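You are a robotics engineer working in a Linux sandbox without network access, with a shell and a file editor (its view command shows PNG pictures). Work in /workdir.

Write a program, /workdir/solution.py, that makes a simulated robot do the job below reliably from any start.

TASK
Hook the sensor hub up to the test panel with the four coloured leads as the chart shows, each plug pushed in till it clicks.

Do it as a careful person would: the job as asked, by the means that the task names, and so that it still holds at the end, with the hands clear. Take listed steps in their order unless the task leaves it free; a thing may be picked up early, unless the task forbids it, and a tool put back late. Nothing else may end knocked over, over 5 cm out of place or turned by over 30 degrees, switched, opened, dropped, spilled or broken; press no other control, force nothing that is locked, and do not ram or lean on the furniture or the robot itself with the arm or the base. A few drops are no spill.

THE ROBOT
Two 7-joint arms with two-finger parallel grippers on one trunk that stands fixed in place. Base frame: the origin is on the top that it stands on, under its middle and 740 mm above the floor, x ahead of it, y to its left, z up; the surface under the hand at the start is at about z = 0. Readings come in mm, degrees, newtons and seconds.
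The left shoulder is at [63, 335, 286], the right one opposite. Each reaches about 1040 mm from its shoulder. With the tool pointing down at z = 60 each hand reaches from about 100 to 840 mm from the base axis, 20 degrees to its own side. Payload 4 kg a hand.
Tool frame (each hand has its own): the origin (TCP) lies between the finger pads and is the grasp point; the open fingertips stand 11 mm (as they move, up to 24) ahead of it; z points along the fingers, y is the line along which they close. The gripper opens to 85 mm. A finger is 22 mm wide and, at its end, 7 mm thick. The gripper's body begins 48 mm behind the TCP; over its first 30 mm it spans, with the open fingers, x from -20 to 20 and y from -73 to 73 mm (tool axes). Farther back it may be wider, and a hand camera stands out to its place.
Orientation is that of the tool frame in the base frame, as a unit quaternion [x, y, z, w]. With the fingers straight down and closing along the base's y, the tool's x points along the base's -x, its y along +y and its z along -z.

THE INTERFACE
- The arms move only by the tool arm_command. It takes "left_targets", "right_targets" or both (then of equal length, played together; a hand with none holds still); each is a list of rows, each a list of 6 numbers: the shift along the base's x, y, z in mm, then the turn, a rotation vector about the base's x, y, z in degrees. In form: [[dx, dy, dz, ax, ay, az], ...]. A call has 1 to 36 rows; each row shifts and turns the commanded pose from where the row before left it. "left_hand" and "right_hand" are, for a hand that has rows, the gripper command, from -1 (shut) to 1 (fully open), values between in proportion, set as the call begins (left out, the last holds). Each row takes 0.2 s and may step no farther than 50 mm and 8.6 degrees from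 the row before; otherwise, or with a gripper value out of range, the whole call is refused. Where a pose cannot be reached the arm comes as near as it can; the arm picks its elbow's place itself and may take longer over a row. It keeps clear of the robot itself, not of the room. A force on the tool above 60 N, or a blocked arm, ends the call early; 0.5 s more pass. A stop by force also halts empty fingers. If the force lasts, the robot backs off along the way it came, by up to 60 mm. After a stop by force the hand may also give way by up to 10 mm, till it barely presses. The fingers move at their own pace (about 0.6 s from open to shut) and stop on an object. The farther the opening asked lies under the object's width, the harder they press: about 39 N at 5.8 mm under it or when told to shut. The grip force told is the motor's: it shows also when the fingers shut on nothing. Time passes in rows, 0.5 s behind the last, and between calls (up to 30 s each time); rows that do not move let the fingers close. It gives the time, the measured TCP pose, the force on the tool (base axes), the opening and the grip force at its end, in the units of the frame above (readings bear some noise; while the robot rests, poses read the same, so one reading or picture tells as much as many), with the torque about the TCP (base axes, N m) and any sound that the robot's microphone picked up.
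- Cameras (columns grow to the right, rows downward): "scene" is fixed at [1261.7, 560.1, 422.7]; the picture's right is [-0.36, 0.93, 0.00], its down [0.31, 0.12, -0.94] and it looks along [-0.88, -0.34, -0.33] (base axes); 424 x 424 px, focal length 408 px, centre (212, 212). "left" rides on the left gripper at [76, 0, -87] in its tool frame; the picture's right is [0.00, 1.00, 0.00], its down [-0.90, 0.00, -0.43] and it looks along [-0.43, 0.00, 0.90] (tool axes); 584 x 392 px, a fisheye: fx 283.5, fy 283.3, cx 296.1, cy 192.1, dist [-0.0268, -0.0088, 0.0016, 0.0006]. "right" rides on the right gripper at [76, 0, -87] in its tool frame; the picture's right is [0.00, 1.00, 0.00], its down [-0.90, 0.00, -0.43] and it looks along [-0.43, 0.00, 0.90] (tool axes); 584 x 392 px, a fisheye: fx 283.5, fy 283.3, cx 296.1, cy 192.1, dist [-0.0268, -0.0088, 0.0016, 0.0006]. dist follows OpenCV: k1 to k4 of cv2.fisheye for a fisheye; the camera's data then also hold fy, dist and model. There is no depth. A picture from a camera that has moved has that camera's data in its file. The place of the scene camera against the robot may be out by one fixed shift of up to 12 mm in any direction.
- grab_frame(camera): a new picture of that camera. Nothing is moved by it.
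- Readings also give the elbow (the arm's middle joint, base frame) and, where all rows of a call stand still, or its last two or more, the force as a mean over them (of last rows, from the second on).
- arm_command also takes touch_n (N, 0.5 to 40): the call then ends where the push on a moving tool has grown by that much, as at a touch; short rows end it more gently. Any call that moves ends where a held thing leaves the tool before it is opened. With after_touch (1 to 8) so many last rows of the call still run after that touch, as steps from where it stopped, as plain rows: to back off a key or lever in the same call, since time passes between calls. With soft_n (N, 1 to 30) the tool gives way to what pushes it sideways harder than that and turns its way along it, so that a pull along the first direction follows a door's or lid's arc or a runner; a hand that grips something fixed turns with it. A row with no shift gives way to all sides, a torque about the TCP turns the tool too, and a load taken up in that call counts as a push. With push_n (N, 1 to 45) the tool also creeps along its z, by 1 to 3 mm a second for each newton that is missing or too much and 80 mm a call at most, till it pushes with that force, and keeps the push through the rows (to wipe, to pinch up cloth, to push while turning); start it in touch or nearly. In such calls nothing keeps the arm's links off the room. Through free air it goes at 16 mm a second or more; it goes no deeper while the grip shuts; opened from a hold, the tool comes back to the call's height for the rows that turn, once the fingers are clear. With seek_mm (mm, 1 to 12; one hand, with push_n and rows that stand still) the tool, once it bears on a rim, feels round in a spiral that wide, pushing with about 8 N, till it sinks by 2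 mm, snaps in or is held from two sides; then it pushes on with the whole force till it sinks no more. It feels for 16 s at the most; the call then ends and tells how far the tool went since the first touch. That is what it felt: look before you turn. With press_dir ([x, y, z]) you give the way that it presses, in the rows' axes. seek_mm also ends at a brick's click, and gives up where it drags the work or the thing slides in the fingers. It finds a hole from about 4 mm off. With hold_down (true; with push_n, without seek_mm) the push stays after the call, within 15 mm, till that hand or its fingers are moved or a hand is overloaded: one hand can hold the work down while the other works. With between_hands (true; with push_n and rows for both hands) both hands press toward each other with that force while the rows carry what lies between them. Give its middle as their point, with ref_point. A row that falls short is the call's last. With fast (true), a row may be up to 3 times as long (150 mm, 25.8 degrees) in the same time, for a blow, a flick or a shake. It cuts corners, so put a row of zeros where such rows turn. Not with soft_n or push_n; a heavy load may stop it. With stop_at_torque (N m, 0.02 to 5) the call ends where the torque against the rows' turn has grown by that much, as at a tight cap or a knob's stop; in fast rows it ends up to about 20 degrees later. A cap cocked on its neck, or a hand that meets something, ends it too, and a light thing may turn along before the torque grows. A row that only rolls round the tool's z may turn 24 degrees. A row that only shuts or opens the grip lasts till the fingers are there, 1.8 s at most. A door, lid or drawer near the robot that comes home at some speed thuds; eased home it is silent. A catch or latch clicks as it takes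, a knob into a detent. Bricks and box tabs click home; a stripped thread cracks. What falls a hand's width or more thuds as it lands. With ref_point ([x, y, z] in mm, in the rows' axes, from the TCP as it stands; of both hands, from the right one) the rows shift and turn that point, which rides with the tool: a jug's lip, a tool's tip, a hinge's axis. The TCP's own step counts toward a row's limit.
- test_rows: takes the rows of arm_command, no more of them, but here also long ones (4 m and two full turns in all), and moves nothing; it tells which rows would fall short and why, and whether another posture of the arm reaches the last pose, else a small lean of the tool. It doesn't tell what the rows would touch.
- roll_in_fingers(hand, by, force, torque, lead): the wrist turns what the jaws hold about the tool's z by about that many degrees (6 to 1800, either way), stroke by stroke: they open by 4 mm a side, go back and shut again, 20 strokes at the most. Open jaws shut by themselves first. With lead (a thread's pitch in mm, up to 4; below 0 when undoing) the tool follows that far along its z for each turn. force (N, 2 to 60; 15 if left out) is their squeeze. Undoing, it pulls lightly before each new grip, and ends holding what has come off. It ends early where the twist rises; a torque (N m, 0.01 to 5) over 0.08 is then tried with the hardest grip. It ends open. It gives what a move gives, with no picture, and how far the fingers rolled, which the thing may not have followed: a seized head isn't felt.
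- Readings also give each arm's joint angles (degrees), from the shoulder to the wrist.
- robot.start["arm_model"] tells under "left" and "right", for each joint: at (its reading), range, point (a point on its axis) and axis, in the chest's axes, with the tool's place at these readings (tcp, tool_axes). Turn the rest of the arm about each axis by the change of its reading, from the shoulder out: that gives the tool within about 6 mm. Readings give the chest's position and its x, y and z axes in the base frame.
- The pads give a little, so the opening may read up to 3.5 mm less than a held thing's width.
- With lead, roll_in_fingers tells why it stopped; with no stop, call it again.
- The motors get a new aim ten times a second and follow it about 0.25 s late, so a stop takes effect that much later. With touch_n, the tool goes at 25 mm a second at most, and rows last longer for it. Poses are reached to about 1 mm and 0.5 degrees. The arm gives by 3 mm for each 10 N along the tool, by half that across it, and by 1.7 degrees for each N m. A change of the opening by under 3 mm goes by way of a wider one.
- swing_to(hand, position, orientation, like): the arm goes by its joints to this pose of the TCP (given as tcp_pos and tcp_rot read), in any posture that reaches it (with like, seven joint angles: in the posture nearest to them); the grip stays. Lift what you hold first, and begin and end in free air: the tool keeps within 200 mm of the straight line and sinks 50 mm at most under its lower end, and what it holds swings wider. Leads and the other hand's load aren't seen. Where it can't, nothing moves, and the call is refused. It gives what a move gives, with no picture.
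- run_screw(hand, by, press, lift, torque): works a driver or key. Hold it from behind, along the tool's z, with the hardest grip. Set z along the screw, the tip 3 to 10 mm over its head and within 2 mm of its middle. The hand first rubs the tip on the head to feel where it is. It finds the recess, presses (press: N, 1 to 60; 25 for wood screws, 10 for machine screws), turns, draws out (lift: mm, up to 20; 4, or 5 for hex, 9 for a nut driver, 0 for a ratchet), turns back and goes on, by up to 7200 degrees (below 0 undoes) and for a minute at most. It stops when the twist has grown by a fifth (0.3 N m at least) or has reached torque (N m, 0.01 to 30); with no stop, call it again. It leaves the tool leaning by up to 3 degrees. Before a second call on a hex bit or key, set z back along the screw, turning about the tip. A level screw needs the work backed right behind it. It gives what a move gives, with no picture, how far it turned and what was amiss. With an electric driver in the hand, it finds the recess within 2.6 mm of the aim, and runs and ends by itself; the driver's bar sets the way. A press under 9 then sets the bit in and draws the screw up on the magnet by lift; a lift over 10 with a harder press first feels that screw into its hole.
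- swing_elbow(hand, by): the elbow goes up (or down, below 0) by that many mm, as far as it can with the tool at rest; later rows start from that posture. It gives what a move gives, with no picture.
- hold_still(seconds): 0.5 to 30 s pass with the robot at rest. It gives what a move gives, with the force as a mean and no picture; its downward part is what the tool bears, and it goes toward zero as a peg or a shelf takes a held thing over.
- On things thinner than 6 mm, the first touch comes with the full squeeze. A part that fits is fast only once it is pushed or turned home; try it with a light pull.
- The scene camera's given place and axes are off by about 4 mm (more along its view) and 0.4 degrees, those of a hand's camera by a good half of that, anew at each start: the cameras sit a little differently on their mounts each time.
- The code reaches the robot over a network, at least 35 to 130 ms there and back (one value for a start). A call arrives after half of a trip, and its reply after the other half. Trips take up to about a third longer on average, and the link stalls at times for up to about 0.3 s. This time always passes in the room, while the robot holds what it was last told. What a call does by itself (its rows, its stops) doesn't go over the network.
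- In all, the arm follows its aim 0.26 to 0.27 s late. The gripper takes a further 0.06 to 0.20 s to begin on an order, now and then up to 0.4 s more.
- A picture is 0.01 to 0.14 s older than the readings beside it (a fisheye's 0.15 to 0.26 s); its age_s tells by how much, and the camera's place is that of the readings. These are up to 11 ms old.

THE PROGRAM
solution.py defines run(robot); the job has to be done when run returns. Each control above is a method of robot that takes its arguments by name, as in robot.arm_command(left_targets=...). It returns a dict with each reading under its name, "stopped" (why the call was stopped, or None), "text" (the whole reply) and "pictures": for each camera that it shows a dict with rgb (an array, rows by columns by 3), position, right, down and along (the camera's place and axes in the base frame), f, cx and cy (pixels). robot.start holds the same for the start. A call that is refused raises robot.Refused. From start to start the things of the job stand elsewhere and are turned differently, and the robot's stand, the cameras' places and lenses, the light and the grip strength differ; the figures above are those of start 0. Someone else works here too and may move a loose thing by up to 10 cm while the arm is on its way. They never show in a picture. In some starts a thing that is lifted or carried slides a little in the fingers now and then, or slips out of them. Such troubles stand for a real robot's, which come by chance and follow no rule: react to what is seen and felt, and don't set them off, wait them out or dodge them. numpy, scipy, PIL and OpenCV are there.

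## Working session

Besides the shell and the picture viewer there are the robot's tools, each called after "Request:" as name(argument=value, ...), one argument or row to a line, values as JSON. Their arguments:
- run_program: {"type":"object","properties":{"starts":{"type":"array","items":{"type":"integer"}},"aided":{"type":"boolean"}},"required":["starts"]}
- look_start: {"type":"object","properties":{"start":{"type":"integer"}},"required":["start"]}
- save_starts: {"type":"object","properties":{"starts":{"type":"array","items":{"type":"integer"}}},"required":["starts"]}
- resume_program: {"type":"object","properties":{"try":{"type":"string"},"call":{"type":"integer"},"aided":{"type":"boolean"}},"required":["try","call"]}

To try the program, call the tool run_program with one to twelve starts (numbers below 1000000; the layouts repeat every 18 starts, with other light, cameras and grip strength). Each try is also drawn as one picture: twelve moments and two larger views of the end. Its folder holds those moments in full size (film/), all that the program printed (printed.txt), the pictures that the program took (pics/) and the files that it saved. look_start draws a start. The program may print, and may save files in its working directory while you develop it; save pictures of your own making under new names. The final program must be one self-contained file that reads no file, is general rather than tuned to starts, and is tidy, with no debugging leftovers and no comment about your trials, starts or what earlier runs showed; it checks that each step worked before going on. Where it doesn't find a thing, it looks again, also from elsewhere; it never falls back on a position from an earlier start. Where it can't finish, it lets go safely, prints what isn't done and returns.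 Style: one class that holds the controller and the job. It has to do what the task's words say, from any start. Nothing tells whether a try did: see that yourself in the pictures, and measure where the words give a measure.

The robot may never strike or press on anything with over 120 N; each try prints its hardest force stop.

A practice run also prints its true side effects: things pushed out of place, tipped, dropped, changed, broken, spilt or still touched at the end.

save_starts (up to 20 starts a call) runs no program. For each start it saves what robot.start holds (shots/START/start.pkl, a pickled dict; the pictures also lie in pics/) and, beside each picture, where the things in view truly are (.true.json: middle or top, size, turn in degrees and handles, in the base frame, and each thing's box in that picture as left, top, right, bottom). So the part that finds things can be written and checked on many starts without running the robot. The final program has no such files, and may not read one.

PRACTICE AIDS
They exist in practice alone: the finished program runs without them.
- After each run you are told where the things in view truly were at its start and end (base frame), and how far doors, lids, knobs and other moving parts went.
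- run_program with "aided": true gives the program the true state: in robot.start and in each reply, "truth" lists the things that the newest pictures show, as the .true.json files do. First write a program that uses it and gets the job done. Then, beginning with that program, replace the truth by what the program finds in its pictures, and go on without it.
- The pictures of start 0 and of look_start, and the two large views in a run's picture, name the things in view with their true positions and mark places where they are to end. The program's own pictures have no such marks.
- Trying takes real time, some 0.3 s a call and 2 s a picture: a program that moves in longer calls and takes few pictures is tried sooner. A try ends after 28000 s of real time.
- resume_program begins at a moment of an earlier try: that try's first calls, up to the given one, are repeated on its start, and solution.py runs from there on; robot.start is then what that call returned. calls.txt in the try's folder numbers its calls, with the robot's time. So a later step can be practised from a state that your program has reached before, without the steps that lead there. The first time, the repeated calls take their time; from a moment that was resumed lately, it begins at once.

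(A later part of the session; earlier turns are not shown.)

```bash
cd /workdir; cat src/00_head.py src/10_motion.py
```

```text
"""Hook the sensor hub up to the test panel with the four coloured leads, as the chart shows.

Units are mm, degrees and newtons, in the base frame. A hand's pose is the array
[x, y, z, heading, pitch, roll]: with pitch and roll at zero the fingers point straight down and
the tool's -x, along which a held plug points, has that heading. Headings are not wrapped, so they
also tell how far the wrist is wound.
"""
import contextlib
import itertools

import cv2
import numpy as np
from scipy import ndimage, optimize, sparse
from scipy.sparse import csgraph
from scipy.spatial import cKDTree
from scipy.spatial.transform import Rotation

HANDS = ("left", "right")
UP = np.array([0.0, 0.0, 1.0])
HUES = {"yellow": (39, 72), "orange": (8, 38), "green": (85, 165), "purple": (250, 320)}
PANEL_HUE = (180, 232)
BOX_NAMES = ("hub", "panel")

# The boxes: each has a row of four sockets in its face, with a label over each.
BOX_LENGTH, BOX_DEPTH, BOX_HEIGHT = 192.0, 64.0, 88.0
SOCKET_Z, SOCKET_OFFSETS = 52.0, 45.0 * np.array([-1.5, -0.5, 0.5, 1.5])
RING_RADIUS, HOLE_RADIUS, RING_HEIGHT = 10.5, 6.0, 1.0
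LABEL_RISE, LABEL_SIZE = 24.5, (18.0, 16.0)
CHART_HEIGHT, CHART_LEAN, CHART_MIDDLE = 265.0, 30.0, 190.0

# A plug, along its axis from where the coloured body meets the collar.
PLUG_RADIUS, NOSE_RADIUS, CABLE_RADIUS = 8.0, 4.2, 2.5
PLUG_STATIONS = np.array([-42.0, -33.6, -33.5, -26.0, -19.7, 0.0])
PLUG_RADII = np.array([2.5, 2.5, 3.45, 4.85, 8.0, 8.0])
COLLAR_END, NOSE_END, LEAD_LENGTH = 15.5, 26.0, 560.0
SEATED = NOSE_END - COLLAR_END

# The arm and its hand.
WRIST_BACK, UPPER_ARM, FOREARM = 310.0, 421.0, 314.0
FINGER_TIP, FINGER_WIDTH, FINGER_THICKNESS = 23.5, 22.0, 7.0
FINGER_OUTLINE = np.array([(9.3, 8.4, 0), (9.3, 8.4, -24.5), (9.3, 2.9, -24.5), (9.3, 2.9, 10.3), (9.3, 0, 10.3),
                           (-9.7, 0, 10.3), (-9.7, 0, -24.5)])
CAMERA_PLACE = np.array([76.0, 0.0, -87.0])
CAMERA_AXES = np.array([[0.0, 1.0, 0.0], [-0.903, 0.0, -0.43], [-0.43, 0.0, 0.903]])
FULL_OPENING, GRASP_OPENING = 85.0, 28.0
HIGH, CLEAR, CARRY, HOVER = 335.0, 130.0, 92.0, 80.0     # heights of the TCP
ON_TABLE, OVER_CABLES = 1.0, 6.0                         # heights of the fingertips at a grasp

TOUCH, TUG = 3.0, 5.0                                    # forces that end a descent, and the carrying of a lead
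PUSHES = (14, 18, 22, 28)                                # forces to push a plug in with, one after the other
NOSE_UP = (5.0, 9.0, 2.0)                                # tilts to offer a plug at, as it dips under the push

DEAR = 8.0              # what plugging in may cost before the plug is pulled to a better place instead
MOST_STEPS = 60
TRACE_STEP = 15.0


def unit(heading):
    """Level unit vector(s) with that heading."""
    angle = np.radians(heading)
    return np.stack([np.cos(angle), np.sin(angle), np.zeros_like(angle)], -1)


def heading_of(vector):
    return np.degrees(np.arctan2(vector[..., 1], vector[..., 0]))


def nearest_turn(angle, to=0.0):
    """The angle, plus the whole turns that bring it nearest to another."""
    return to + (angle - to + 180.0) % 360.0 - 180.0


def length(vector):
    return np.linalg.norm(vector, axis=-1)


def tool_axes(pose):
    """Matrix whose columns are the tool's axes at the pose(s)."""
    angles = np.asarray(pose, float)[..., 3:] * [1, -1, 1]
    turn = Rotation.from_euler("ZYX", angles.reshape(-1, 3), degrees=True).as_matrix()
    return (turn * [-1, 1, -1]).reshape(angles.shape[:-1] + (3, 3))


def at_level(pose, z):
    """The pose, drawn back or advanced along the fingers to that height."""
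    way = tool_axes(pose)[:, 2]
    return np.r_[pose[:3] + way * (z - pose[2]) / way[2], pose[3:]]


def project(picture, points):
    """Pixels at which a picture shows the points."""
    local = (np.asarray(points, float) - picture["position"]) @ picture["axes"].T
    off = np.hypot(local[..., 0], local[..., 1]) + 1e-9
    if picture.get("model") == "fisheye":
        angle = np.arctan2(off, local[..., 2])
        scale = angle * np.polyval([*picture["dist"][::-1], 1.0], angle ** 2) / off
    else:
        scale = 1.0 / np.maximum(local[..., 2], 1e-3)
    focal = [picture["f"], picture.get("fy", picture["f"])]
    return local[..., :2] * scale[..., None] * focal + [picture["cx"], picture["cy"]]


def rays(picture, pixels):
    """Unit directions in which a hand camera sees the pixels."""
    flat = (np.asarray(pixels, float) - [picture["cx"], picture["cy"]]) / [picture["f"], picture["fy"]]
    bent = length(flat)[..., None] + 1e-9
    angle = bent
    for _ in range(6):
        angle = bent / np.polyval([*picture["dist"][::-1], 1.0], np.minimum(angle, 1.4) ** 2)
    return np.concatenate([np.sin(angle) * flat / bent, np.cos(angle)], -1) @ picture["axes"]


def at_height(picture, pixels, z):
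    """Points at height z that lie behind the pixels."""
    way = rays(picture, pixels)
    return picture["position"] + way * (z - picture["position"][2]) / np.minimum(way[..., 2:], -1e-3)


def sample(picture, layer, points, outside=0.0):
    """Values that a layer of the picture has at the points."""
    pixels = project(picture, points)
    values = ndimage.map_coordinates(layer, [pixels[..., 1].ravel(), pixels[..., 0].ravel()], order=1, cval=outside)
    return values.reshape(pixels.shape[:-1])


def sheet(middle, right, down, width, height, step):
    """Grid of points on a rectangle, rows by columns by 3."""
    across = np.arange(-(width // (2 * step)), width // (2 * step) + 1) * step
    along = np.arange(-(height // (2 * step)), height // (2 * step) + 1) * step
    return middle + across[None, :, None] * right + along[:, None, None] * down


def edges_between(corners):
    """Edges (runs of points) from corner to corner."""
    return np.array([np.linspace(a, b, 12)[1:-1] for a, b in zip(corners, corners[1:])])


def both_sides(edges):
    """The edges and their mirror images in y, all in the same sense."""
    return np.concatenate([edges * [1, -1, 1], edges[..., ::-1, :]], -3)


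def contours(eyes, profile):
    """The edges that a round thing with that profile (x, radius) shows to each of the eyes above it."""
    along, radius = np.moveaxis(edges_between(profile), -1, 0)
    slope = np.gradient(radius, axis=-1) / np.gradient(along, axis=-1)
    cosine = np.clip((radius - slope * (along - eyes[:, None, None, 0])) / eyes[:, None, None, 2], -0.95, 0.95)
    return both_sides(np.stack(np.broadcast_arrays(along, radius * np.sqrt(1 - cosine ** 2), radius * cosine), -1))


def arc(along, radius, spread):
    """An edge that goes round the x axis, by so many degrees to each side of z."""
    angles = np.radians(np.linspace(-spread, spread, 10))
    return np.c_[np.full(10, along), radius * np.sin(angles), radius * np.cos(angles)][None]


def contrast(picture, layer, edges):
    """How clearly a layer of the picture steps down across each edge, from -1 to 1."""
    pixels = project(picture, edges)
    ways = np.gradient(pixels, axis=-2)
    across = ways[..., ::-1] * [1, -1] / length(ways)[..., None]
    sides = [ndimage.map_coordinates(layer, np.moveaxis(pixels + side * across, -1, 0)[::-1], order=1) for side in (0.9, -0.9)]
    return np.tanh((sides[0] - sides[1]) / 0.7).mean(-1)


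def grid_around(middle, steps, counts):
    """All points that lie up to so many steps from the middle, along each axis."""
    spans = [range(-count, count + 1) for count in np.broadcast_to(counts, len(middle))]
    return middle + np.array(list(itertools.product(*spans))) * steps


def climb(score, start, *stages):
    """The best point by a score, sought on one grid (steps, counts) after the other."""
    for stage in stages:
        points = grid_around(start, *stage)
        start = points[score(points).argmax()]
    return start


def gap_to_block(points, low, high):
    """Distance from an axis-aligned block, below zero inside it."""
    out = np.maximum(np.subtract(low, points), np.subtract(points, high))
    return length(np.maximum(out, 0)) + np.minimum(out.max(-1), 0)


def gap_to_rod(points, start, end, radius):
    """Distance from a rod with round ends."""
    axis = np.subtract(end, start)
    share = np.clip((points - start) @ axis / (axis @ axis), 0, 1)
    return length(points - start - share[..., None] * axis) - radius


def gap_to_post(points, foot, radius, height):
    """Distance from an upright cylinder."""
    side, top = length(points[..., :2] - foot[:2]) - radius, points[..., 2] - height
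    return np.hypot(np.maximum(side, 0), np.maximum(top, 0)) + np.minimum(np.maximum(side, top), 0)


class HookUp:
    """The controller and the job."""

    def __init__(self, robot):
        self.robot = robot
        self.now = robot.start
        chest = np.array(self.now["chest position"], float)
        self.shoulder, self.shoulder_sense, self.wrist_sense = {}, {}, {}
        for hand in HANDS:
            model = self.now["arm_model"][hand]
            self.shoulder[hand] = chest + [*model["point"][0][:2], 0.0]
            self.shoulder_sense[hand] = np.sign(model["axis"][0][2])
            self.wrist_sense[hand] = -np.sign(np.dot(model["axis"][6], model["tool_axes"][2]))
        self.opening = dict.fromkeys(HANDS, FULL_OPENING)
        self.camera_shifts = {hand: [] for hand in HANDS}
        self.boxes = []        # middle of the socket row, and the heading in which a plug goes in
        self.sockets = []      # box, place in its row, the colour it takes, and whether that is in
        self.leads = {}        # per colour: its loose plugs and the points of its cable
        self.failures = []     # the steps that came to nothing since the last plug went in
        self.sounds = set()    # "snap" of a plug going in, "pop" of one coming out
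        self.hold = dict.fromkeys(HANDS)    # a held plug's x, z and tilt in the tool frame

    # ---------------------------------------------------------------- the arms

    def pose(self, hand):
        """The measured pose, its heading wound as far as the last joint is."""
        axes = Rotation.from_quat(self.now[hand + "_tcp_rot"]).as_matrix()
        angles = Rotation.from_matrix(axes * [-1, 1, -1]).as_euler("ZYX", degrees=True) * [1, -1, 1]
        pose = np.r_[self.now[hand + "_tcp_pos"], angles]
        wound = 180.0 + self.wrist_sense[hand] * self.now[hand + "_joint angles"][6]
        pose[3] = nearest_turn(pose[3], heading_of(self.wrist(hand, pose)) + wound)
        return pose

    def wrist(self, hand, poses):
        """Where the wrist is at the pose(s), from the shoulder."""
        return poses[..., :3] - WRIST_BACK * tool_axes(poses)[..., 2] - self.shoulder[hand]

    def reach_margin(self, hand, poses, elbow_share=0.6):
        """How far the pose(s) lie within what the arm's length and its wrist allow with the elbow up."""
        wrist, axes = self.wrist(hand, poses), tool_axes(poses)
        span, bearing = length(wrist), heading_of(wrist)
        bend = np.arccos(np.clip((FOREARM ** 2 + span ** 2 - UPPER_ARM ** 2) / (2 * FOREARM * span), -1, 1))
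        slope = (np.arcsin(wrist[..., 2] / span) - bend)[..., None]
        forearm = np.cos(slope) * unit(bearing) + np.sin(slope) * UP
        under = np.sin(slope) * unit(bearing) - np.cos(slope) * UP
        hinge = np.cross(forearm, axes[..., 2])
        wound = nearest_turn(np.degrees(np.arctan2(-(hinge * axes[..., 0]).sum(-1), (hinge * axes[..., 1]).sum(-1))),
                             poses[..., 3] - bearing)
        elbow_help = np.degrees(np.arctan(elbow_share * np.tan(np.minimum(bend, 1.3))))
        return np.min([UPPER_ARM + FOREARM - 15 - span, length(wrist[..., :2]) - 265, 2 * (140 - abs(bearing)),
                       2 * (170 + elbow_help - abs(wound - 180)), 300 * ((under * axes[..., 2]).sum(-1) - 0.12),
                       300 * ((forearm * axes[..., 2]).sum(-1) + 0.36)], 0)

    def windings(self, hand, pose):
        """The pose with each winding of the wrist that the arm can take up, the nearest first."""
        middle = nearest_turn(pose[3], heading_of(self.wrist(hand, pose)) + 180)
        poses = [np.r_[pose[:3], middle + turn, pose[4:]] for turn in (0, -360, 360)]
        present = self.pose(hand)[3]
        return sorted((p for p in poses if self.reach_margin(hand, p) > 0), key=lambda p: abs(p[3] - present))

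    @staticmethod
    def hand_balls(opening):
        """Balls [x, y, z, radius] in the tool frame that cover the hand."""
        pad, knuckle = opening / 2, 52.0 + 0.25 * min(opening, 50.0)
        tip = FINGER_TIP - max(opening - 30.0, 0.0) ** 2 / 240
        half = [(pad + 3.5, tip - 3.5, 3.5), (pad + 5, tip - 15, 5), (pad + 7, tip - 30, 6)]
        balls = [(x, side * y, z, r) for y, z, r in half for x in (-7.5, 7.5) for side in (-1, 1)]
        link = np.linspace((pad + 21, tip - 49.5), (knuckle, -69), 5)
        balls += [(x, side * y, z, 8) for y, z in link for x in (-9, 9) for side in (-1, 1)]
        balls += [(0, 0, -55, 22), (0, 0, -90, 40), (0, -35, -80, 22), (0, 35, -80, 22), (-45, 0, -85, 24),
                  (-45, 0, -110, 24), (82, 0, -98, 25), (45, -22, -160, 32), (45, 22, -160, 32)]
        balls += [(0, 0, z, 46) for z in range(-130, -311, -45)]
        return np.array(balls, float)

    @staticmethod
    def in_tool(hold):
        """A held plug's point and axis in the tool frame."""
        tilt = np.radians(hold[2])
        return np.array([hold[0], 0.0, hold[1]]), np.array([-np.cos(tilt), 0.0, np.sin(tilt)])

    def box_frame(self, box, points):
        """Points as (to the right, out of the face, height), seen from before the box."""
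        offset = points - box["middle"] * [1, 1, 0]
        return offset @ np.array([unit(box["heading"] - 90), -unit(box["heading"]), UP]).T

    def gap_to_fixtures(self, points):
        """Distance from the boxes and from the robot's trunk and arm bases."""
        origin = np.zeros(3)
        gaps = [gap_to_post(points, origin, 51, 88), gap_to_block(points, (-112, -32, 86), (82, 32, 125)),
                gap_to_rod(points, np.array([0.0, 0, 110]), (-190, 0, 810), 18)]
        for foot in self.shoulder.values():
            gaps += [gap_to_post(points, foot, 52, 200), gap_to_rod(points, foot - 30 * UP, foot + 10 * UP, 90)]
        for box in self.boxes:
            gaps.append(gap_to_block(self.box_frame(box, points), (-BOX_LENGTH / 2, -BOX_DEPTH, -50),
                                     (BOX_LENGTH / 2, RING_HEIGHT, BOX_HEIGHT)))
        return np.min(gaps, 0)

    def gap_to_chart(self, points):
        """Distance from the room behind the boxes, anywhere in which the chart may stand."""
        if not self.boxes:
            return points[..., 2] - CHART_HEIGHT
        right, out, height = np.moveaxis(self.box_frame(self.bench(), points), -1, 0)
        return np.max([out + 70 + 0.3 * height, height - CHART_HEIGHT - 10, abs(right) - 420], 0)

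    def bench(self):
        """The boxes taken as one."""
        return {"middle": np.mean([box["middle"] for box in self.boxes], 0),
                "heading": float(heading_of(sum(unit(box["heading"]) for box in self.boxes)))}

    def clearance(self, hand, poses, opening=None, other_arm=True):
        """Least distance from all that stands on the table of the hand at each pose: as it is, or bare at that opening."""
        balls = self.hand_balls(self.opening[hand] if opening is None else opening)
        if self.hold[hand] is not None and opening is None:
            point, axis = self.in_tool(self.hold[hand])
            balls = np.r_[balls, [[*(point + along * axis), PLUG_RADIUS] for along in (-20, 0, NOSE_END - PLUG_RADIUS)]]
        points = poses[..., None, :3] + balls[:, :3] @ np.swapaxes(tool_axes(poses), -1, -2)
        gaps = [self.gap_to_fixtures(points), self.gap_to_chart(points)]
        for socket in self.sockets:
            if socket["filled"]:
                mouth, way = self.mouth(socket)
                gaps += [gap_to_rod(points, mouth, mouth - out * way, radius) for out, radius in ((30, PLUG_RADIUS), (46, 4))]
        if other_arm:
            other = HANDS[hand == "left"]
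            pose = self.pose(other)
            joints = [self.shoulder[other], np.array(self.now[other + "_elbow"]),
                      self.shoulder[other] + self.wrist(other, pose), pose[:3]]
            gaps += [gap_to_rod(points, a, b, r) for a, b, r in zip(joints, joints[1:], (60, 60, 100))]
        return (np.min(gaps, 0) - balls[:, 3]).min(-1)

    def mouth(self, socket):
        """The middle of a socket's ring, and the way in."""
        box = self.boxes[socket["box"]]
        way = unit(box["heading"])
        return box["middle"] + SOCKET_OFFSETS[socket["place"]] * unit(box["heading"] - 90) - RING_HEIGHT * way, way

    @staticmethod
    def between(waypoints, stride=40.0, turn=8.0):
        """Poses along the waypoints, a row apart, with short rows at each leg's ends."""
        poses = [waypoints[0]]
        for start, end in zip(waypoints, waypoints[1:]):
            rows = max(length(end[:3] - start[:3]) / stride, abs(end[3:] - start[3:]).sum() / turn)
            if rows > 1e-3:
                shares = np.ones(int(np.ceil(rows)))
                if rows > 1:
                    shares = np.r_[0.4, shares, 0.4]
                poses += list(start + np.outer(np.cumsum(shares) / shares.sum(), end - start))
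        return np.array(poses)

    @staticmethod
    def rows_along(poses):
        turns = Rotation.from_matrix(tool_axes(poses))
        return np.c_[np.diff(poses[:, :3], axis=0), (turns[1:] * turns[:-1].inv()).as_rotvec(degrees=True)].tolist()

    def command(self, hand, rows, opening=None, **options):
        if opening is not None:
            self.opening[hand] = opening
            options[hand + "_hand"] = 2 * opening / FULL_OPENING - 1
        self.now = self.robot.arm_command(**{hand + "_targets": rows}, **options)
        self.sounds |= {sound for sound in ("snap", "pop") if sound in str(self.now.get("heard"))}
        return self.now

    def grip(self, hand, opening):
        """Set the fingers, and tell the opening that they come to."""
        return self.command(hand, [[0.0] * 6] * 3, opening)[hand + "_opening"]

    def move(self, hand, *waypoints, stride=40.0, opening=None, **options):
        """Go straight from waypoint to waypoint; false if the arm was stopped."""
        poses = self.between([self.pose(hand), *waypoints], stride)
        rows = self.rows_along(poses) if len(poses) > 1 else []
        for first in range(0, len(rows), 36):
            if self.command(hand, rows[first:first + 36], opening, **options)["stopped"]:
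                return False
        return True

    def arrived(self, hand, pose, tolerance=8.0):
        off = self.pose(hand) - pose
        return length(off[:3]) < tolerance and abs(off[3:]).max() < tolerance / 2

    def can_follow(self, hand, waypoints):
        """Ask the robot whether the arm gets along the waypoints from where it is."""
        poses = [self.pose(hand)]
        for end in waypoints:
            count = int(abs(end[3] - poses[-1][3]) // 90) + 1
            poses += list(np.linspace(poses[-1], end, count + 1)[1:])
        try:
            reply = self.robot.test_rows(**{hand + "_targets": self.rows_along(np.array(poses))})
        except self.robot.Refused:
            return False
        return hand + " hand would fall short" not in reply

    def route(self, hand, goal, start=None, lowest=CLEAR, opening=None):
        """Waypoints of a clear way to the goal: up, across (round the shoulder if need be) and down; None if there is none."""
        ends = np.array([self.pose(hand) if start is None else start, goal])
        highest = HIGH + 50 if lowest >= CLEAR else lowest + 80
        if length(ends[1, :2] - ends[0, :2]) < 25 and abs(ends[1, 3] - ends[0, 3]) < 25:
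            lowest = min(lowest, ends[:, 2].max())
        first, last = lifted = np.array([at_level(end, max(end[2], lowest)) for end in ends])
        wanted = min(15.0, self.clearance(hand, np.r_[ends, lifted], opening).min() - 2)
        slack = min(0.0, self.reach_margin(hand, ends[0]) - 2)

        def shortfall(vias):
            poses = self.between([ends[0], first, *vias, last, goal], 20.0)
            gaps, reach = self.clearance(hand, poses, opening), self.reach_margin(hand, poses)
            passable = gaps.min() > min(4.0, self.clearance(hand, ends, opening).min() - 2) and reach.min() > slack
            return not passable, np.maximum(wanted - gaps, 0).sum() + np.maximum(slack - reach, 0).sum()

        def arcs():
            yield np.zeros((0, 6))
            foot, shares = self.shoulder[hand] * [1, 1, 0], np.linspace(0, 1, 5)
            bearings, radii = heading_of(lifted[:, :3] - foot), length(lifted[:, :2] - foot[:2])
            for height, bulge, kept in itertools.product(np.linspace(lowest, highest, 5), (0, 80, -80, 160), (np.s_[1:-1], np.s_[:])):
                vias = np.linspace(first, last, 5)
                radius = np.interp(shares, (0, 1), radii) + bulge * np.sin(np.pi * shares)
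                vias[:, :2] = (foot + radius[:, None] * unit(np.interp(shares, (0, 1), bearings)))[:, :2]
                vias[:, 2] = np.maximum(vias[:, 2], height)
                yield vias[kept]

        def nudges():
            random = np.random.default_rng(0)
            for _ in range(300):
                vias = best[1].copy() if len(best[1]) else np.linspace(first, last, 5)[1:-1]
                vias[random.integers(len(vias)), :4] += random.normal(size=4) * (50, 50, 40, 20)
                vias[:, 2] = np.clip(vias[:, 2], lowest, highest)
                yield vias

        best = ((True, np.inf), None)
        for vias in itertools.chain(arcs(), nudges()):
            best = min(best, (shortfall(vias), vias), key=lambda entry: entry[0])
            if best[0] == (False, 0):
                break
        return None if best[0][0] else [first, *best[1], last, goal]

    def follow_route(self, hand, goal, opening=None, lowest=CLEAR, **options):
        waypoints = self.route(hand, goal, lowest=lowest, opening=opening)
        if waypoints is None or not self.can_follow(hand, waypoints):
            return False
        return self.move(hand, *waypoints, opening=opening, **options) and self.arrived(hand, goal)

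    def travel(self, hand, goal, opening=None):
        """Take the empty hand to the goal, with the other one out of the way; by way of its parking place if need be."""
        self.park(HANDS[hand == "left"])
        return self.follow_route(hand, goal, opening) or (self.twisted(hand) and self.park(hand) and self.follow_route(hand, goal, opening))

    def carry(self, hand, goal):
        """Take what the hand holds to the goal, unless the lead comes taut on the way."""
        return self.follow_route(hand, goal, lowest=CARRY, touch_n=TUG)

    def parking_place(self, hand):
        return self.shoulder[hand] * [1, 1, 0] + 400 * unit(70.0 * np.sign(self.shoulder[hand][1])) + (HIGH + 25) * UP

    def parked(self, hand):
        return length(self.now[hand + "_tcp_pos"] - self.parking_place(hand)) < 30

    def plain_posture(self, hand):
        """About the joint angles of a parked arm whose elbow stands over the line from shoulder to wrist."""
        bearing = heading_of(self.wrist(hand, self.pose(hand)))
        return [float(self.shoulder_sense[hand] * bearing), 12.0, 0.0, 90.0, 0.0, 80.0, self.now[hand + "_joint angles"][6]]

    def twisted(self, hand):
        """Whether the first joint is so far from its plain angle that it may come to its end."""
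        return abs(self.now[hand + "_joint angles"][0] - self.plain_posture(hand)[0]) > 60

    def park(self, hand):
        """Take a hand up and out to its own side, and untwist the arm there."""
        if self.parked(hand):
            return True
        present, goal = self.pose(hand), np.r_[self.parking_place(hand), 0, 0, 0]
        goal[3] = heading_of(self.wrist(hand, goal)) + np.clip(present[3] - heading_of(self.wrist(hand, present)), 30, 330)
        if not self.follow_route(hand, goal):
            return False
        if self.twisted(hand):
            with contextlib.suppress(self.robot.Refused):
                self.now = self.robot.swing_to(hand=hand, position=list(self.now[hand + "_tcp_pos"]),
                                               orientation=list(self.now[hand + "_tcp_rot"]), like=self.plain_posture(hand))
        return True
```

```bash
cd /workdir; cat src/20_camera.py src/30_boxes.py src/40_chart.py
```

```text
    # ---------------------------------------------------------------- pictures

    @staticmethod
    def develop(picture):
        """A picture with square axes, the colour cast taken out, and the layers used to find things."""
        picture = dict(picture, position=np.array(picture["position"], float), cx=picture["cx"] - 0.5, cy=picture["cy"] - 0.5)
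        left, _, right = np.linalg.svd(np.array([picture["right"], picture["down"], picture["along"]], float))
        picture["axes"] = left @ right
        rgb = picture["rgb"].astype(np.float32) / 255
        top, low = rgb.max(-1), rgb.min(-1)
        plain = (top > 0.25) & (top < 0.97) & (top - low < 0.38 * top)
        grey = np.median(rgb[plain] / rgb[plain].mean(-1, keepdims=True), 0) if plain.any() else 1.0
        rgb = (rgb / grey).astype(np.float32)
        picture["grey"] = rgb.mean(-1)
        picture["chroma"] = rgb.max(-1) - rgb.min(-1)
        picture["hue"], picture["saturation"], _ = cv2.split(cv2.cvtColor(cv2.GaussianBlur(rgb, (0, 0), 0.6), cv2.COLOR_RGB2HSV))
        return picture

    @staticmethod
    def coloured(picture, hues, saturation=0.3, chroma=0.1):
        return ((picture["hue"] > hues[0]) & (picture["hue"] < hues[1]) & (picture["saturation"] > saturation)
                & (picture["chroma"] > chroma))

    def camera_shift(self, hand, picture):
        """How far the camera sits off its given place, from where the picture shows the open fingers' edges."""
        shade, pose = np.log(picture["grey"] + 0.03), self.pose(hand)
        edges = both_sides(edges_between(FINGER_OUTLINE + [0, self.now[hand + "_opening"] / 2, 0]))
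        edges = pose[:3] + edges @ tool_axes(pose).T
        return climb(lambda shifts: contrast(picture, shade, edges - (shifts @ picture["axes"])[:, None, None]).mean(-1),
                     np.zeros(3), ((0.8, 0.8, 1.4), 8), (0.3, 3), (0.08, 3))

    def from_hand(self, hand, picture):
        """A hand camera's picture, with the camera's true place."""
        picture, shifts = self.develop(picture), self.camera_shifts[hand]
        if self.now[hand + "_opening"] > FULL_OPENING - 1 and len(shifts) < 3:
            shifts.append(self.camera_shift(hand, picture))
        if shifts:
            picture["position"] += np.median(shifts, 0) @ picture["axes"]
        return picture

    def photograph(self, hand):
        """A picture from the hand's camera, once the arm is at rest."""
        self.now = self.robot.hold_still(seconds=0.5)
        return self.from_hand(hand, self.robot.grab_frame(camera=hand)["pictures"][hand])

    def viewpoints(self, points, facing, places, hands=HANDS):
        """Hands and poses that put a camera at one of the places with the points in view, the best first."""
        sight = points[None] - places[:, None]
        distance = length(sight)
        lines = points[None, :, None] - sight[:, :, None] * np.linspace(0.08, 0.9, 22)[:, None]
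        sharpness = np.maximum(-sight @ facing / distance, 0) ** 0.5 / distance * (self.gap_to_fixtures(lines).min(-1) > 0)
        options = []
        for hand in hands:
            present = self.pose(hand)
            for heading, pitch in itertools.product(np.arange(0.0, 360.0, 15.0), (0.0, 20.0, 35.0)):
                poses = np.c_[places, np.tile([heading, pitch, 0], (len(places), 1))]
                axes = tool_axes(poses[0])
                poses[:, :3] -= axes @ CAMERA_PLACE
                poses[:, 3] = nearest_turn(heading, heading_of(self.wrist(hand, poses)) + 180)
                local = sight @ axes @ CAMERA_AXES.T
                off_axis = np.arctan2(length(local[..., :2]), local[..., 2])
                row = off_axis * local[..., 1] / (length(local[..., :2]) + 1e-9)
                seen = (off_axis < 0.95) & (row > -0.62) & (row < 0.08) & (sharpness > 0)
                effort = (length(poses[:, :3] - present[:3]) / 4000 + abs(poses[:, 3] - present[3]) / 1200
                          + pitch / 300 + 0.25 * self.parked(hand))
                worth = np.log(np.where(seen, sharpness, 1e-8)).mean(1) - effort
                usable = self.reach_margin(hand, poses, elbow_share=0.0) > 20
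                options += [(w, hand, pose) for w, pose in zip(worth[usable], poses[usable])]
        for _, hand, pose in sorted(options, key=lambda option: -option[0])[:300]:
            if self.clearance(hand, pose, FULL_OPENING, other_arm=False) > 25:
                yield hand, pose

    def views(self, points, facing, places, count=3, skip=0):
        """Pictures of the points, each from another of the places, for as long as more are asked for."""
        used = []
        for hand, pose in self.viewpoints(points, facing, places):
            if len(used) >= skip + count + 4 or count == 0:
                return
            if all(length(pose[:3] - earlier[:3]) > 50 for earlier in used):
                used.append(pose)
                if len(used) > skip and self.travel(hand, pose, FULL_OPENING):
                    count -= 1
                    yield self.photograph(hand)

    @staticmethod
    def lattice(box, rights, outs, heights):
        """Points before a box, by their places to the right, out of its face and over the table."""
        grid = np.array(list(itertools.product(rights, outs, heights)), float)
        return box["middle"] * [1, 1, 0] + grid @ np.array([unit(box["heading"] - 90), -unit(box["heading"]), UP])

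    # ---------------------------------------------------------------- the boxes

    def spot_panel(self, pictures):
        """Middle and long direction of the footprint that is blue in all the pictures, or None."""
        step = 4.0
        ground = sheet(np.array([400.0, 0, 0]), unit(0.0), unit(90.0), 1200, 1800, step)
        votes, counts = np.zeros(ground.shape[:2]), np.zeros(ground.shape[:2])
        for picture in pictures:
            blue = cv2.morphologyEx(self.coloured(picture, PANEL_HUE, 0.19, 0.04).astype(np.uint8), cv2.MORPH_OPEN, np.ones((3, 3)))
            layer = np.where(picture["grey"] < 0.13, np.nan, 0.0).astype(np.float32)
            for outline in cv2.findContours(blue, cv2.RETR_EXTERNAL, cv2.CHAIN_APPROX_SIMPLE)[0]:
                cv2.fillConvexPoly(layer, cv2.convexHull(outline), 1.0)
            for z in (8.0, 44.0, 80.0):
                seen = sample(picture, layer, ground + z * UP, np.nan)
                votes += np.nan_to_num(seen)
                counts += np.isfinite(seen)
        evidence = ((votes - 3 * (counts - votes)) / (3 * len(pictures))).astype(np.float32)
        offsets = sheet(np.zeros(3), unit(0.0), unit(90.0), 220, 220, step)
        best = (0.25, None)
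        for heading in np.arange(0.0, 180.0, 3.0):
            inside = (abs(offsets @ unit(heading)) < BOX_LENGTH / 2 + 4) & (abs(offsets @ unit(heading + 90)) < BOX_DEPTH / 2 + 4)
            fit = cv2.filter2D(evidence, -1, (inside / inside.sum()).astype(np.float32))
            if fit.max() > best[0]:
                best = (fit.max(), (ground[np.unravel_index(fit.argmax(), fit.shape)], heading))
        return best[1]

    @staticmethod
    def face_pattern(right, up):
        """How bright a box's face is, by the distance from the middle of the nearest socket."""
        def within(distance):
            return np.clip(0.5 - distance / 1.5, 0, 1)
        radius = np.hypot(right, up)
        label = within(abs(right) - LABEL_SIZE[0] / 2) * within(abs(up - LABEL_RISE) - LABEL_SIZE[1] / 2)
        sign = within(abs(right) - 4) * within(abs(up - LABEL_RISE) - 5.5)
        return (label - 0.45 * sign + 0.5 * within(radius - RING_RADIUS) * within(HOLE_RADIUS - radius)).astype(np.float32)

    def face_match(self, picture, box, spread=0.0):
        """How well the picture shows a face at the box's place, for each shift along it of up to spread."""
        step, rise = 1.5, 10.0
        flat = sheet(rise * UP, unit(0.0), -UP, 180, 51, step)
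        right = flat[..., 0] - SOCKET_OFFSETS[abs(flat[..., :1] - SOCKET_OFFSETS).argmin(-1)]
        points = sheet(box["middle"] + rise * UP, unit(box["heading"] - 90), -UP, 180 + 2 * spread, 51, step)
        fit = cv2.matchTemplate(sample(picture, picture["grey"], points), self.face_pattern(right, flat[..., 2]),
                                cv2.TM_CCOEFF_NORMED)[0]
        return (np.arange(len(fit)) - (len(fit) - 1) / 2) * step, fit

    @staticmethod
    def shifted(box, right, out, turn):
        return {"middle": box["middle"] + right * unit(box["heading"] - 90) - out * unit(box["heading"]),
                "heading": box["heading"] + turn}

    def find_face(self, picture, guess, rights, out, turn):
        """The best-fitting face within those ranges of the guess, and how well it fits."""
        best = (-1.0, guess)
        for right in np.arange(rights[0] + 30, rights[1], 60.0):
            for change in itertools.product(np.arange(-out, out + 1, 3.0), np.arange(-turn, turn + 1, 3.0)):
                box = self.shifted(guess, right, *change)
                shifts, fit = self.face_match(picture, box, 33.0)
                if fit.max() > best[0]:
                    best = (fit.max(), self.shifted(box, shifts[fit.argmax()], 0, 0))
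        result = optimize.minimize(lambda x: -self.face_match(picture, self.shifted(best[1], *x))[1][0], np.zeros(3),
                                   method="Nelder-Mead", options={"initial_simplex": np.r_[[np.zeros(3)], np.eye(3)], "xatol": 0.03})
        return -result.fun, self.shifted(best[1], *result.x)

    def locate_boxes(self):
        """Find the blue panel from above, then its face and the hub's beside it."""
        scene = self.develop(self.now["pictures"]["scene"])
        pictures = [scene] + [self.from_hand(hand, self.now["pictures"][hand]) for hand in HANDS]
        footprint = self.spot_panel(pictures)
        for place in ((400, 250), (400, -250), (620, 350), (620, -350), (250, 0)):
            if footprint is None:
                places = np.array([(*place, HIGH + 100.0)])
                pictures += self.views(places * [1, 1, 0], UP, places, 1)
                footprint = self.spot_panel([scene, pictures[-1]])
        if footprint is None:
            raise RuntimeError("the test panel is nowhere to be seen")
        middle, along = footprint
        for heading in sorted((along - 90, along + 90), key=lambda h: (scene["position"] - middle) @ unit(h)):
            guess = {"middle": middle - BOX_DEPTH / 2 * unit(heading) + SOCKET_Z * UP, "heading": heading}
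            places = self.lattice(guess, range(-240, 241, 60), (220, 270, 320), (410,))
            for picture in self.views(self.lattice(guess, range(-330, 331, 110), (3,), (65,)), -unit(heading), places):
                fit, panel = self.find_face(picture, guess, (-60, 60), 27, 9)
                hubs = [self.find_face(picture, panel, rights, 36, 9) for rights in ((-350, -170), (170, 350))]
                hub_fit, hub = max(hubs, key=lambda found: found[0])
                print(f"faces fit by {fit:.2f} and {hub_fit:.2f}")
                if min(fit, hub_fit) > 0.55:
                    self.boxes = [hub, panel]
                    return
        raise RuntimeError("the sockets are nowhere to be seen")

    def survey_box(self, index, skip):
        """Measure a box from close by; gives the signs on its labels."""
        box = self.boxes[index]
        places = self.lattice(box, range(-100, 101, 25), (130, 155, 180), (150, 180, 210))
        for picture in self.views(self.lattice(box, (-85, 0, 85), (3,), (40, 88)), -unit(box["heading"]), places, 3, skip):
            fit, found = self.find_face(picture, box, (-30, 30), 12, 3)
            print(f"box {index}: {found['middle'].round(1)}, heading {found['heading']:.1f}, fit {fit:.2f}")
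            if fit > 0.8:
                self.boxes[index] = found
                right = unit(found["heading"] - 90)
                return [sample(picture, picture["grey"], sheet(found["middle"] + offset * right + LABEL_RISE * UP, right, -UP, 15, 14, 0.25))
                        for offset in SOCKET_OFFSETS]
        raise RuntimeError("a box's sockets can't be made out")

    # ---------------------------------------------------------------- the chart

    def read_chart(self, picture, labels):
        """Per socket, the colour of the chart's line that ends at the sign on its label; None if unsure."""
        bench, step = self.bench(), 0.7
        rising = np.sin(np.radians(CHART_LEAN)) * unit(bench["heading"]) + np.cos(np.radians(CHART_LEAN)) * UP
        points = sheet(self.lattice(bench, (0,), (-CHART_MIDDLE,), (120,))[0], unit(bench["heading"] - 90), -rising, 900, 440, step)
        grey = sample(picture, picture["grey"], points)
        signs = [(label, scale) for label in labels for scale in np.geomspace(1.6, 3.4, 12)]
        signs = [cv2.resize(label, None, fx=0.25 * scale / step, fy=0.25 * scale / step) for label, scale in signs]
        colours, fits = [], []
        for colour in HUES:
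            painted = sample(picture, self.lead_pixels(picture, colour).astype(np.float32), points) > 0.5
            patches, count = ndimage.label(painted)
            lines = []
            for patch in range(1, count + 1):
                pixels = np.argwhere(patches == patch)[:, ::-1]
                if len(pixels) * step ** 2 > 600:
                    middle = pixels.mean(0)
                    _, spread, (along, _) = np.linalg.svd(pixels - middle, full_matrices=False)
                    extent, width = spread * np.sqrt(12 / len(pixels))
                    if extent > 12 * width and len(pixels) > 0.8 * extent * width:
                        lines.append((len(pixels), middle, along * extent))
            if not lines:
                return None
            _, middle, span = max(lines, key=lambda line: line[0])
            for end in (middle - 0.615 * span, middle + 0.615 * span):
                window = cv2.getRectSubPix(grey, (int(68 / step),) * 2, tuple(end))
                fit = [cv2.matchTemplate(window, sign, cv2.TM_CCOEFF_NORMED).max() for sign in signs]
                fits.append(np.reshape(fit, (len(labels), -1)).max(1))
                colours.append(colour)
        fits = np.array(fits)
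        sockets, ends = optimize.linear_sum_assignment(-fits.T)
        chart = [colours[end] for end in ends]
        sure = (fits[ends, sockets] > np.maximum(0.65, fits[ends].max(1) - 0.02)).all()
        return chart if sure and len(set(chart[:4])) == len(set(chart[4:])) == 4 else None

    def learn_job(self):
        """Measure the sockets and read off which lead goes into each."""
        self.locate_boxes()
        for attempt in range(2):
            labels = [label for index in range(2) for label in self.survey_box(index, attempt)]
            bench = self.bench()
            corners = np.r_[self.lattice(bench, (-280, 0, 280), (45 - CHART_MIDDLE,), (45,)),
                            self.lattice(bench, (-280, 0, 280), (-50 - CHART_MIDDLE,), (210,))]
            places = self.lattice(bench, range(-160, 161, 40), (20, 70, 120, 170), (290, 340, 390))
            for picture in self.views(corners, 0.5 * UP - 0.87 * unit(bench["heading"]), places, 3, attempt):
                chart = self.read_chart(picture, labels)
                if chart:
                    self.sockets = [{"box": k // 4, "place": k % 4, "colour": colour, "filled": False, "tries": 0}
                                    for k, colour in enumerate(chart)]
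                    print("from the left, the hub takes", *chart[:4], "and the panel", *chart[4:])
                    return
        raise RuntimeError("the chart can't be read")
```

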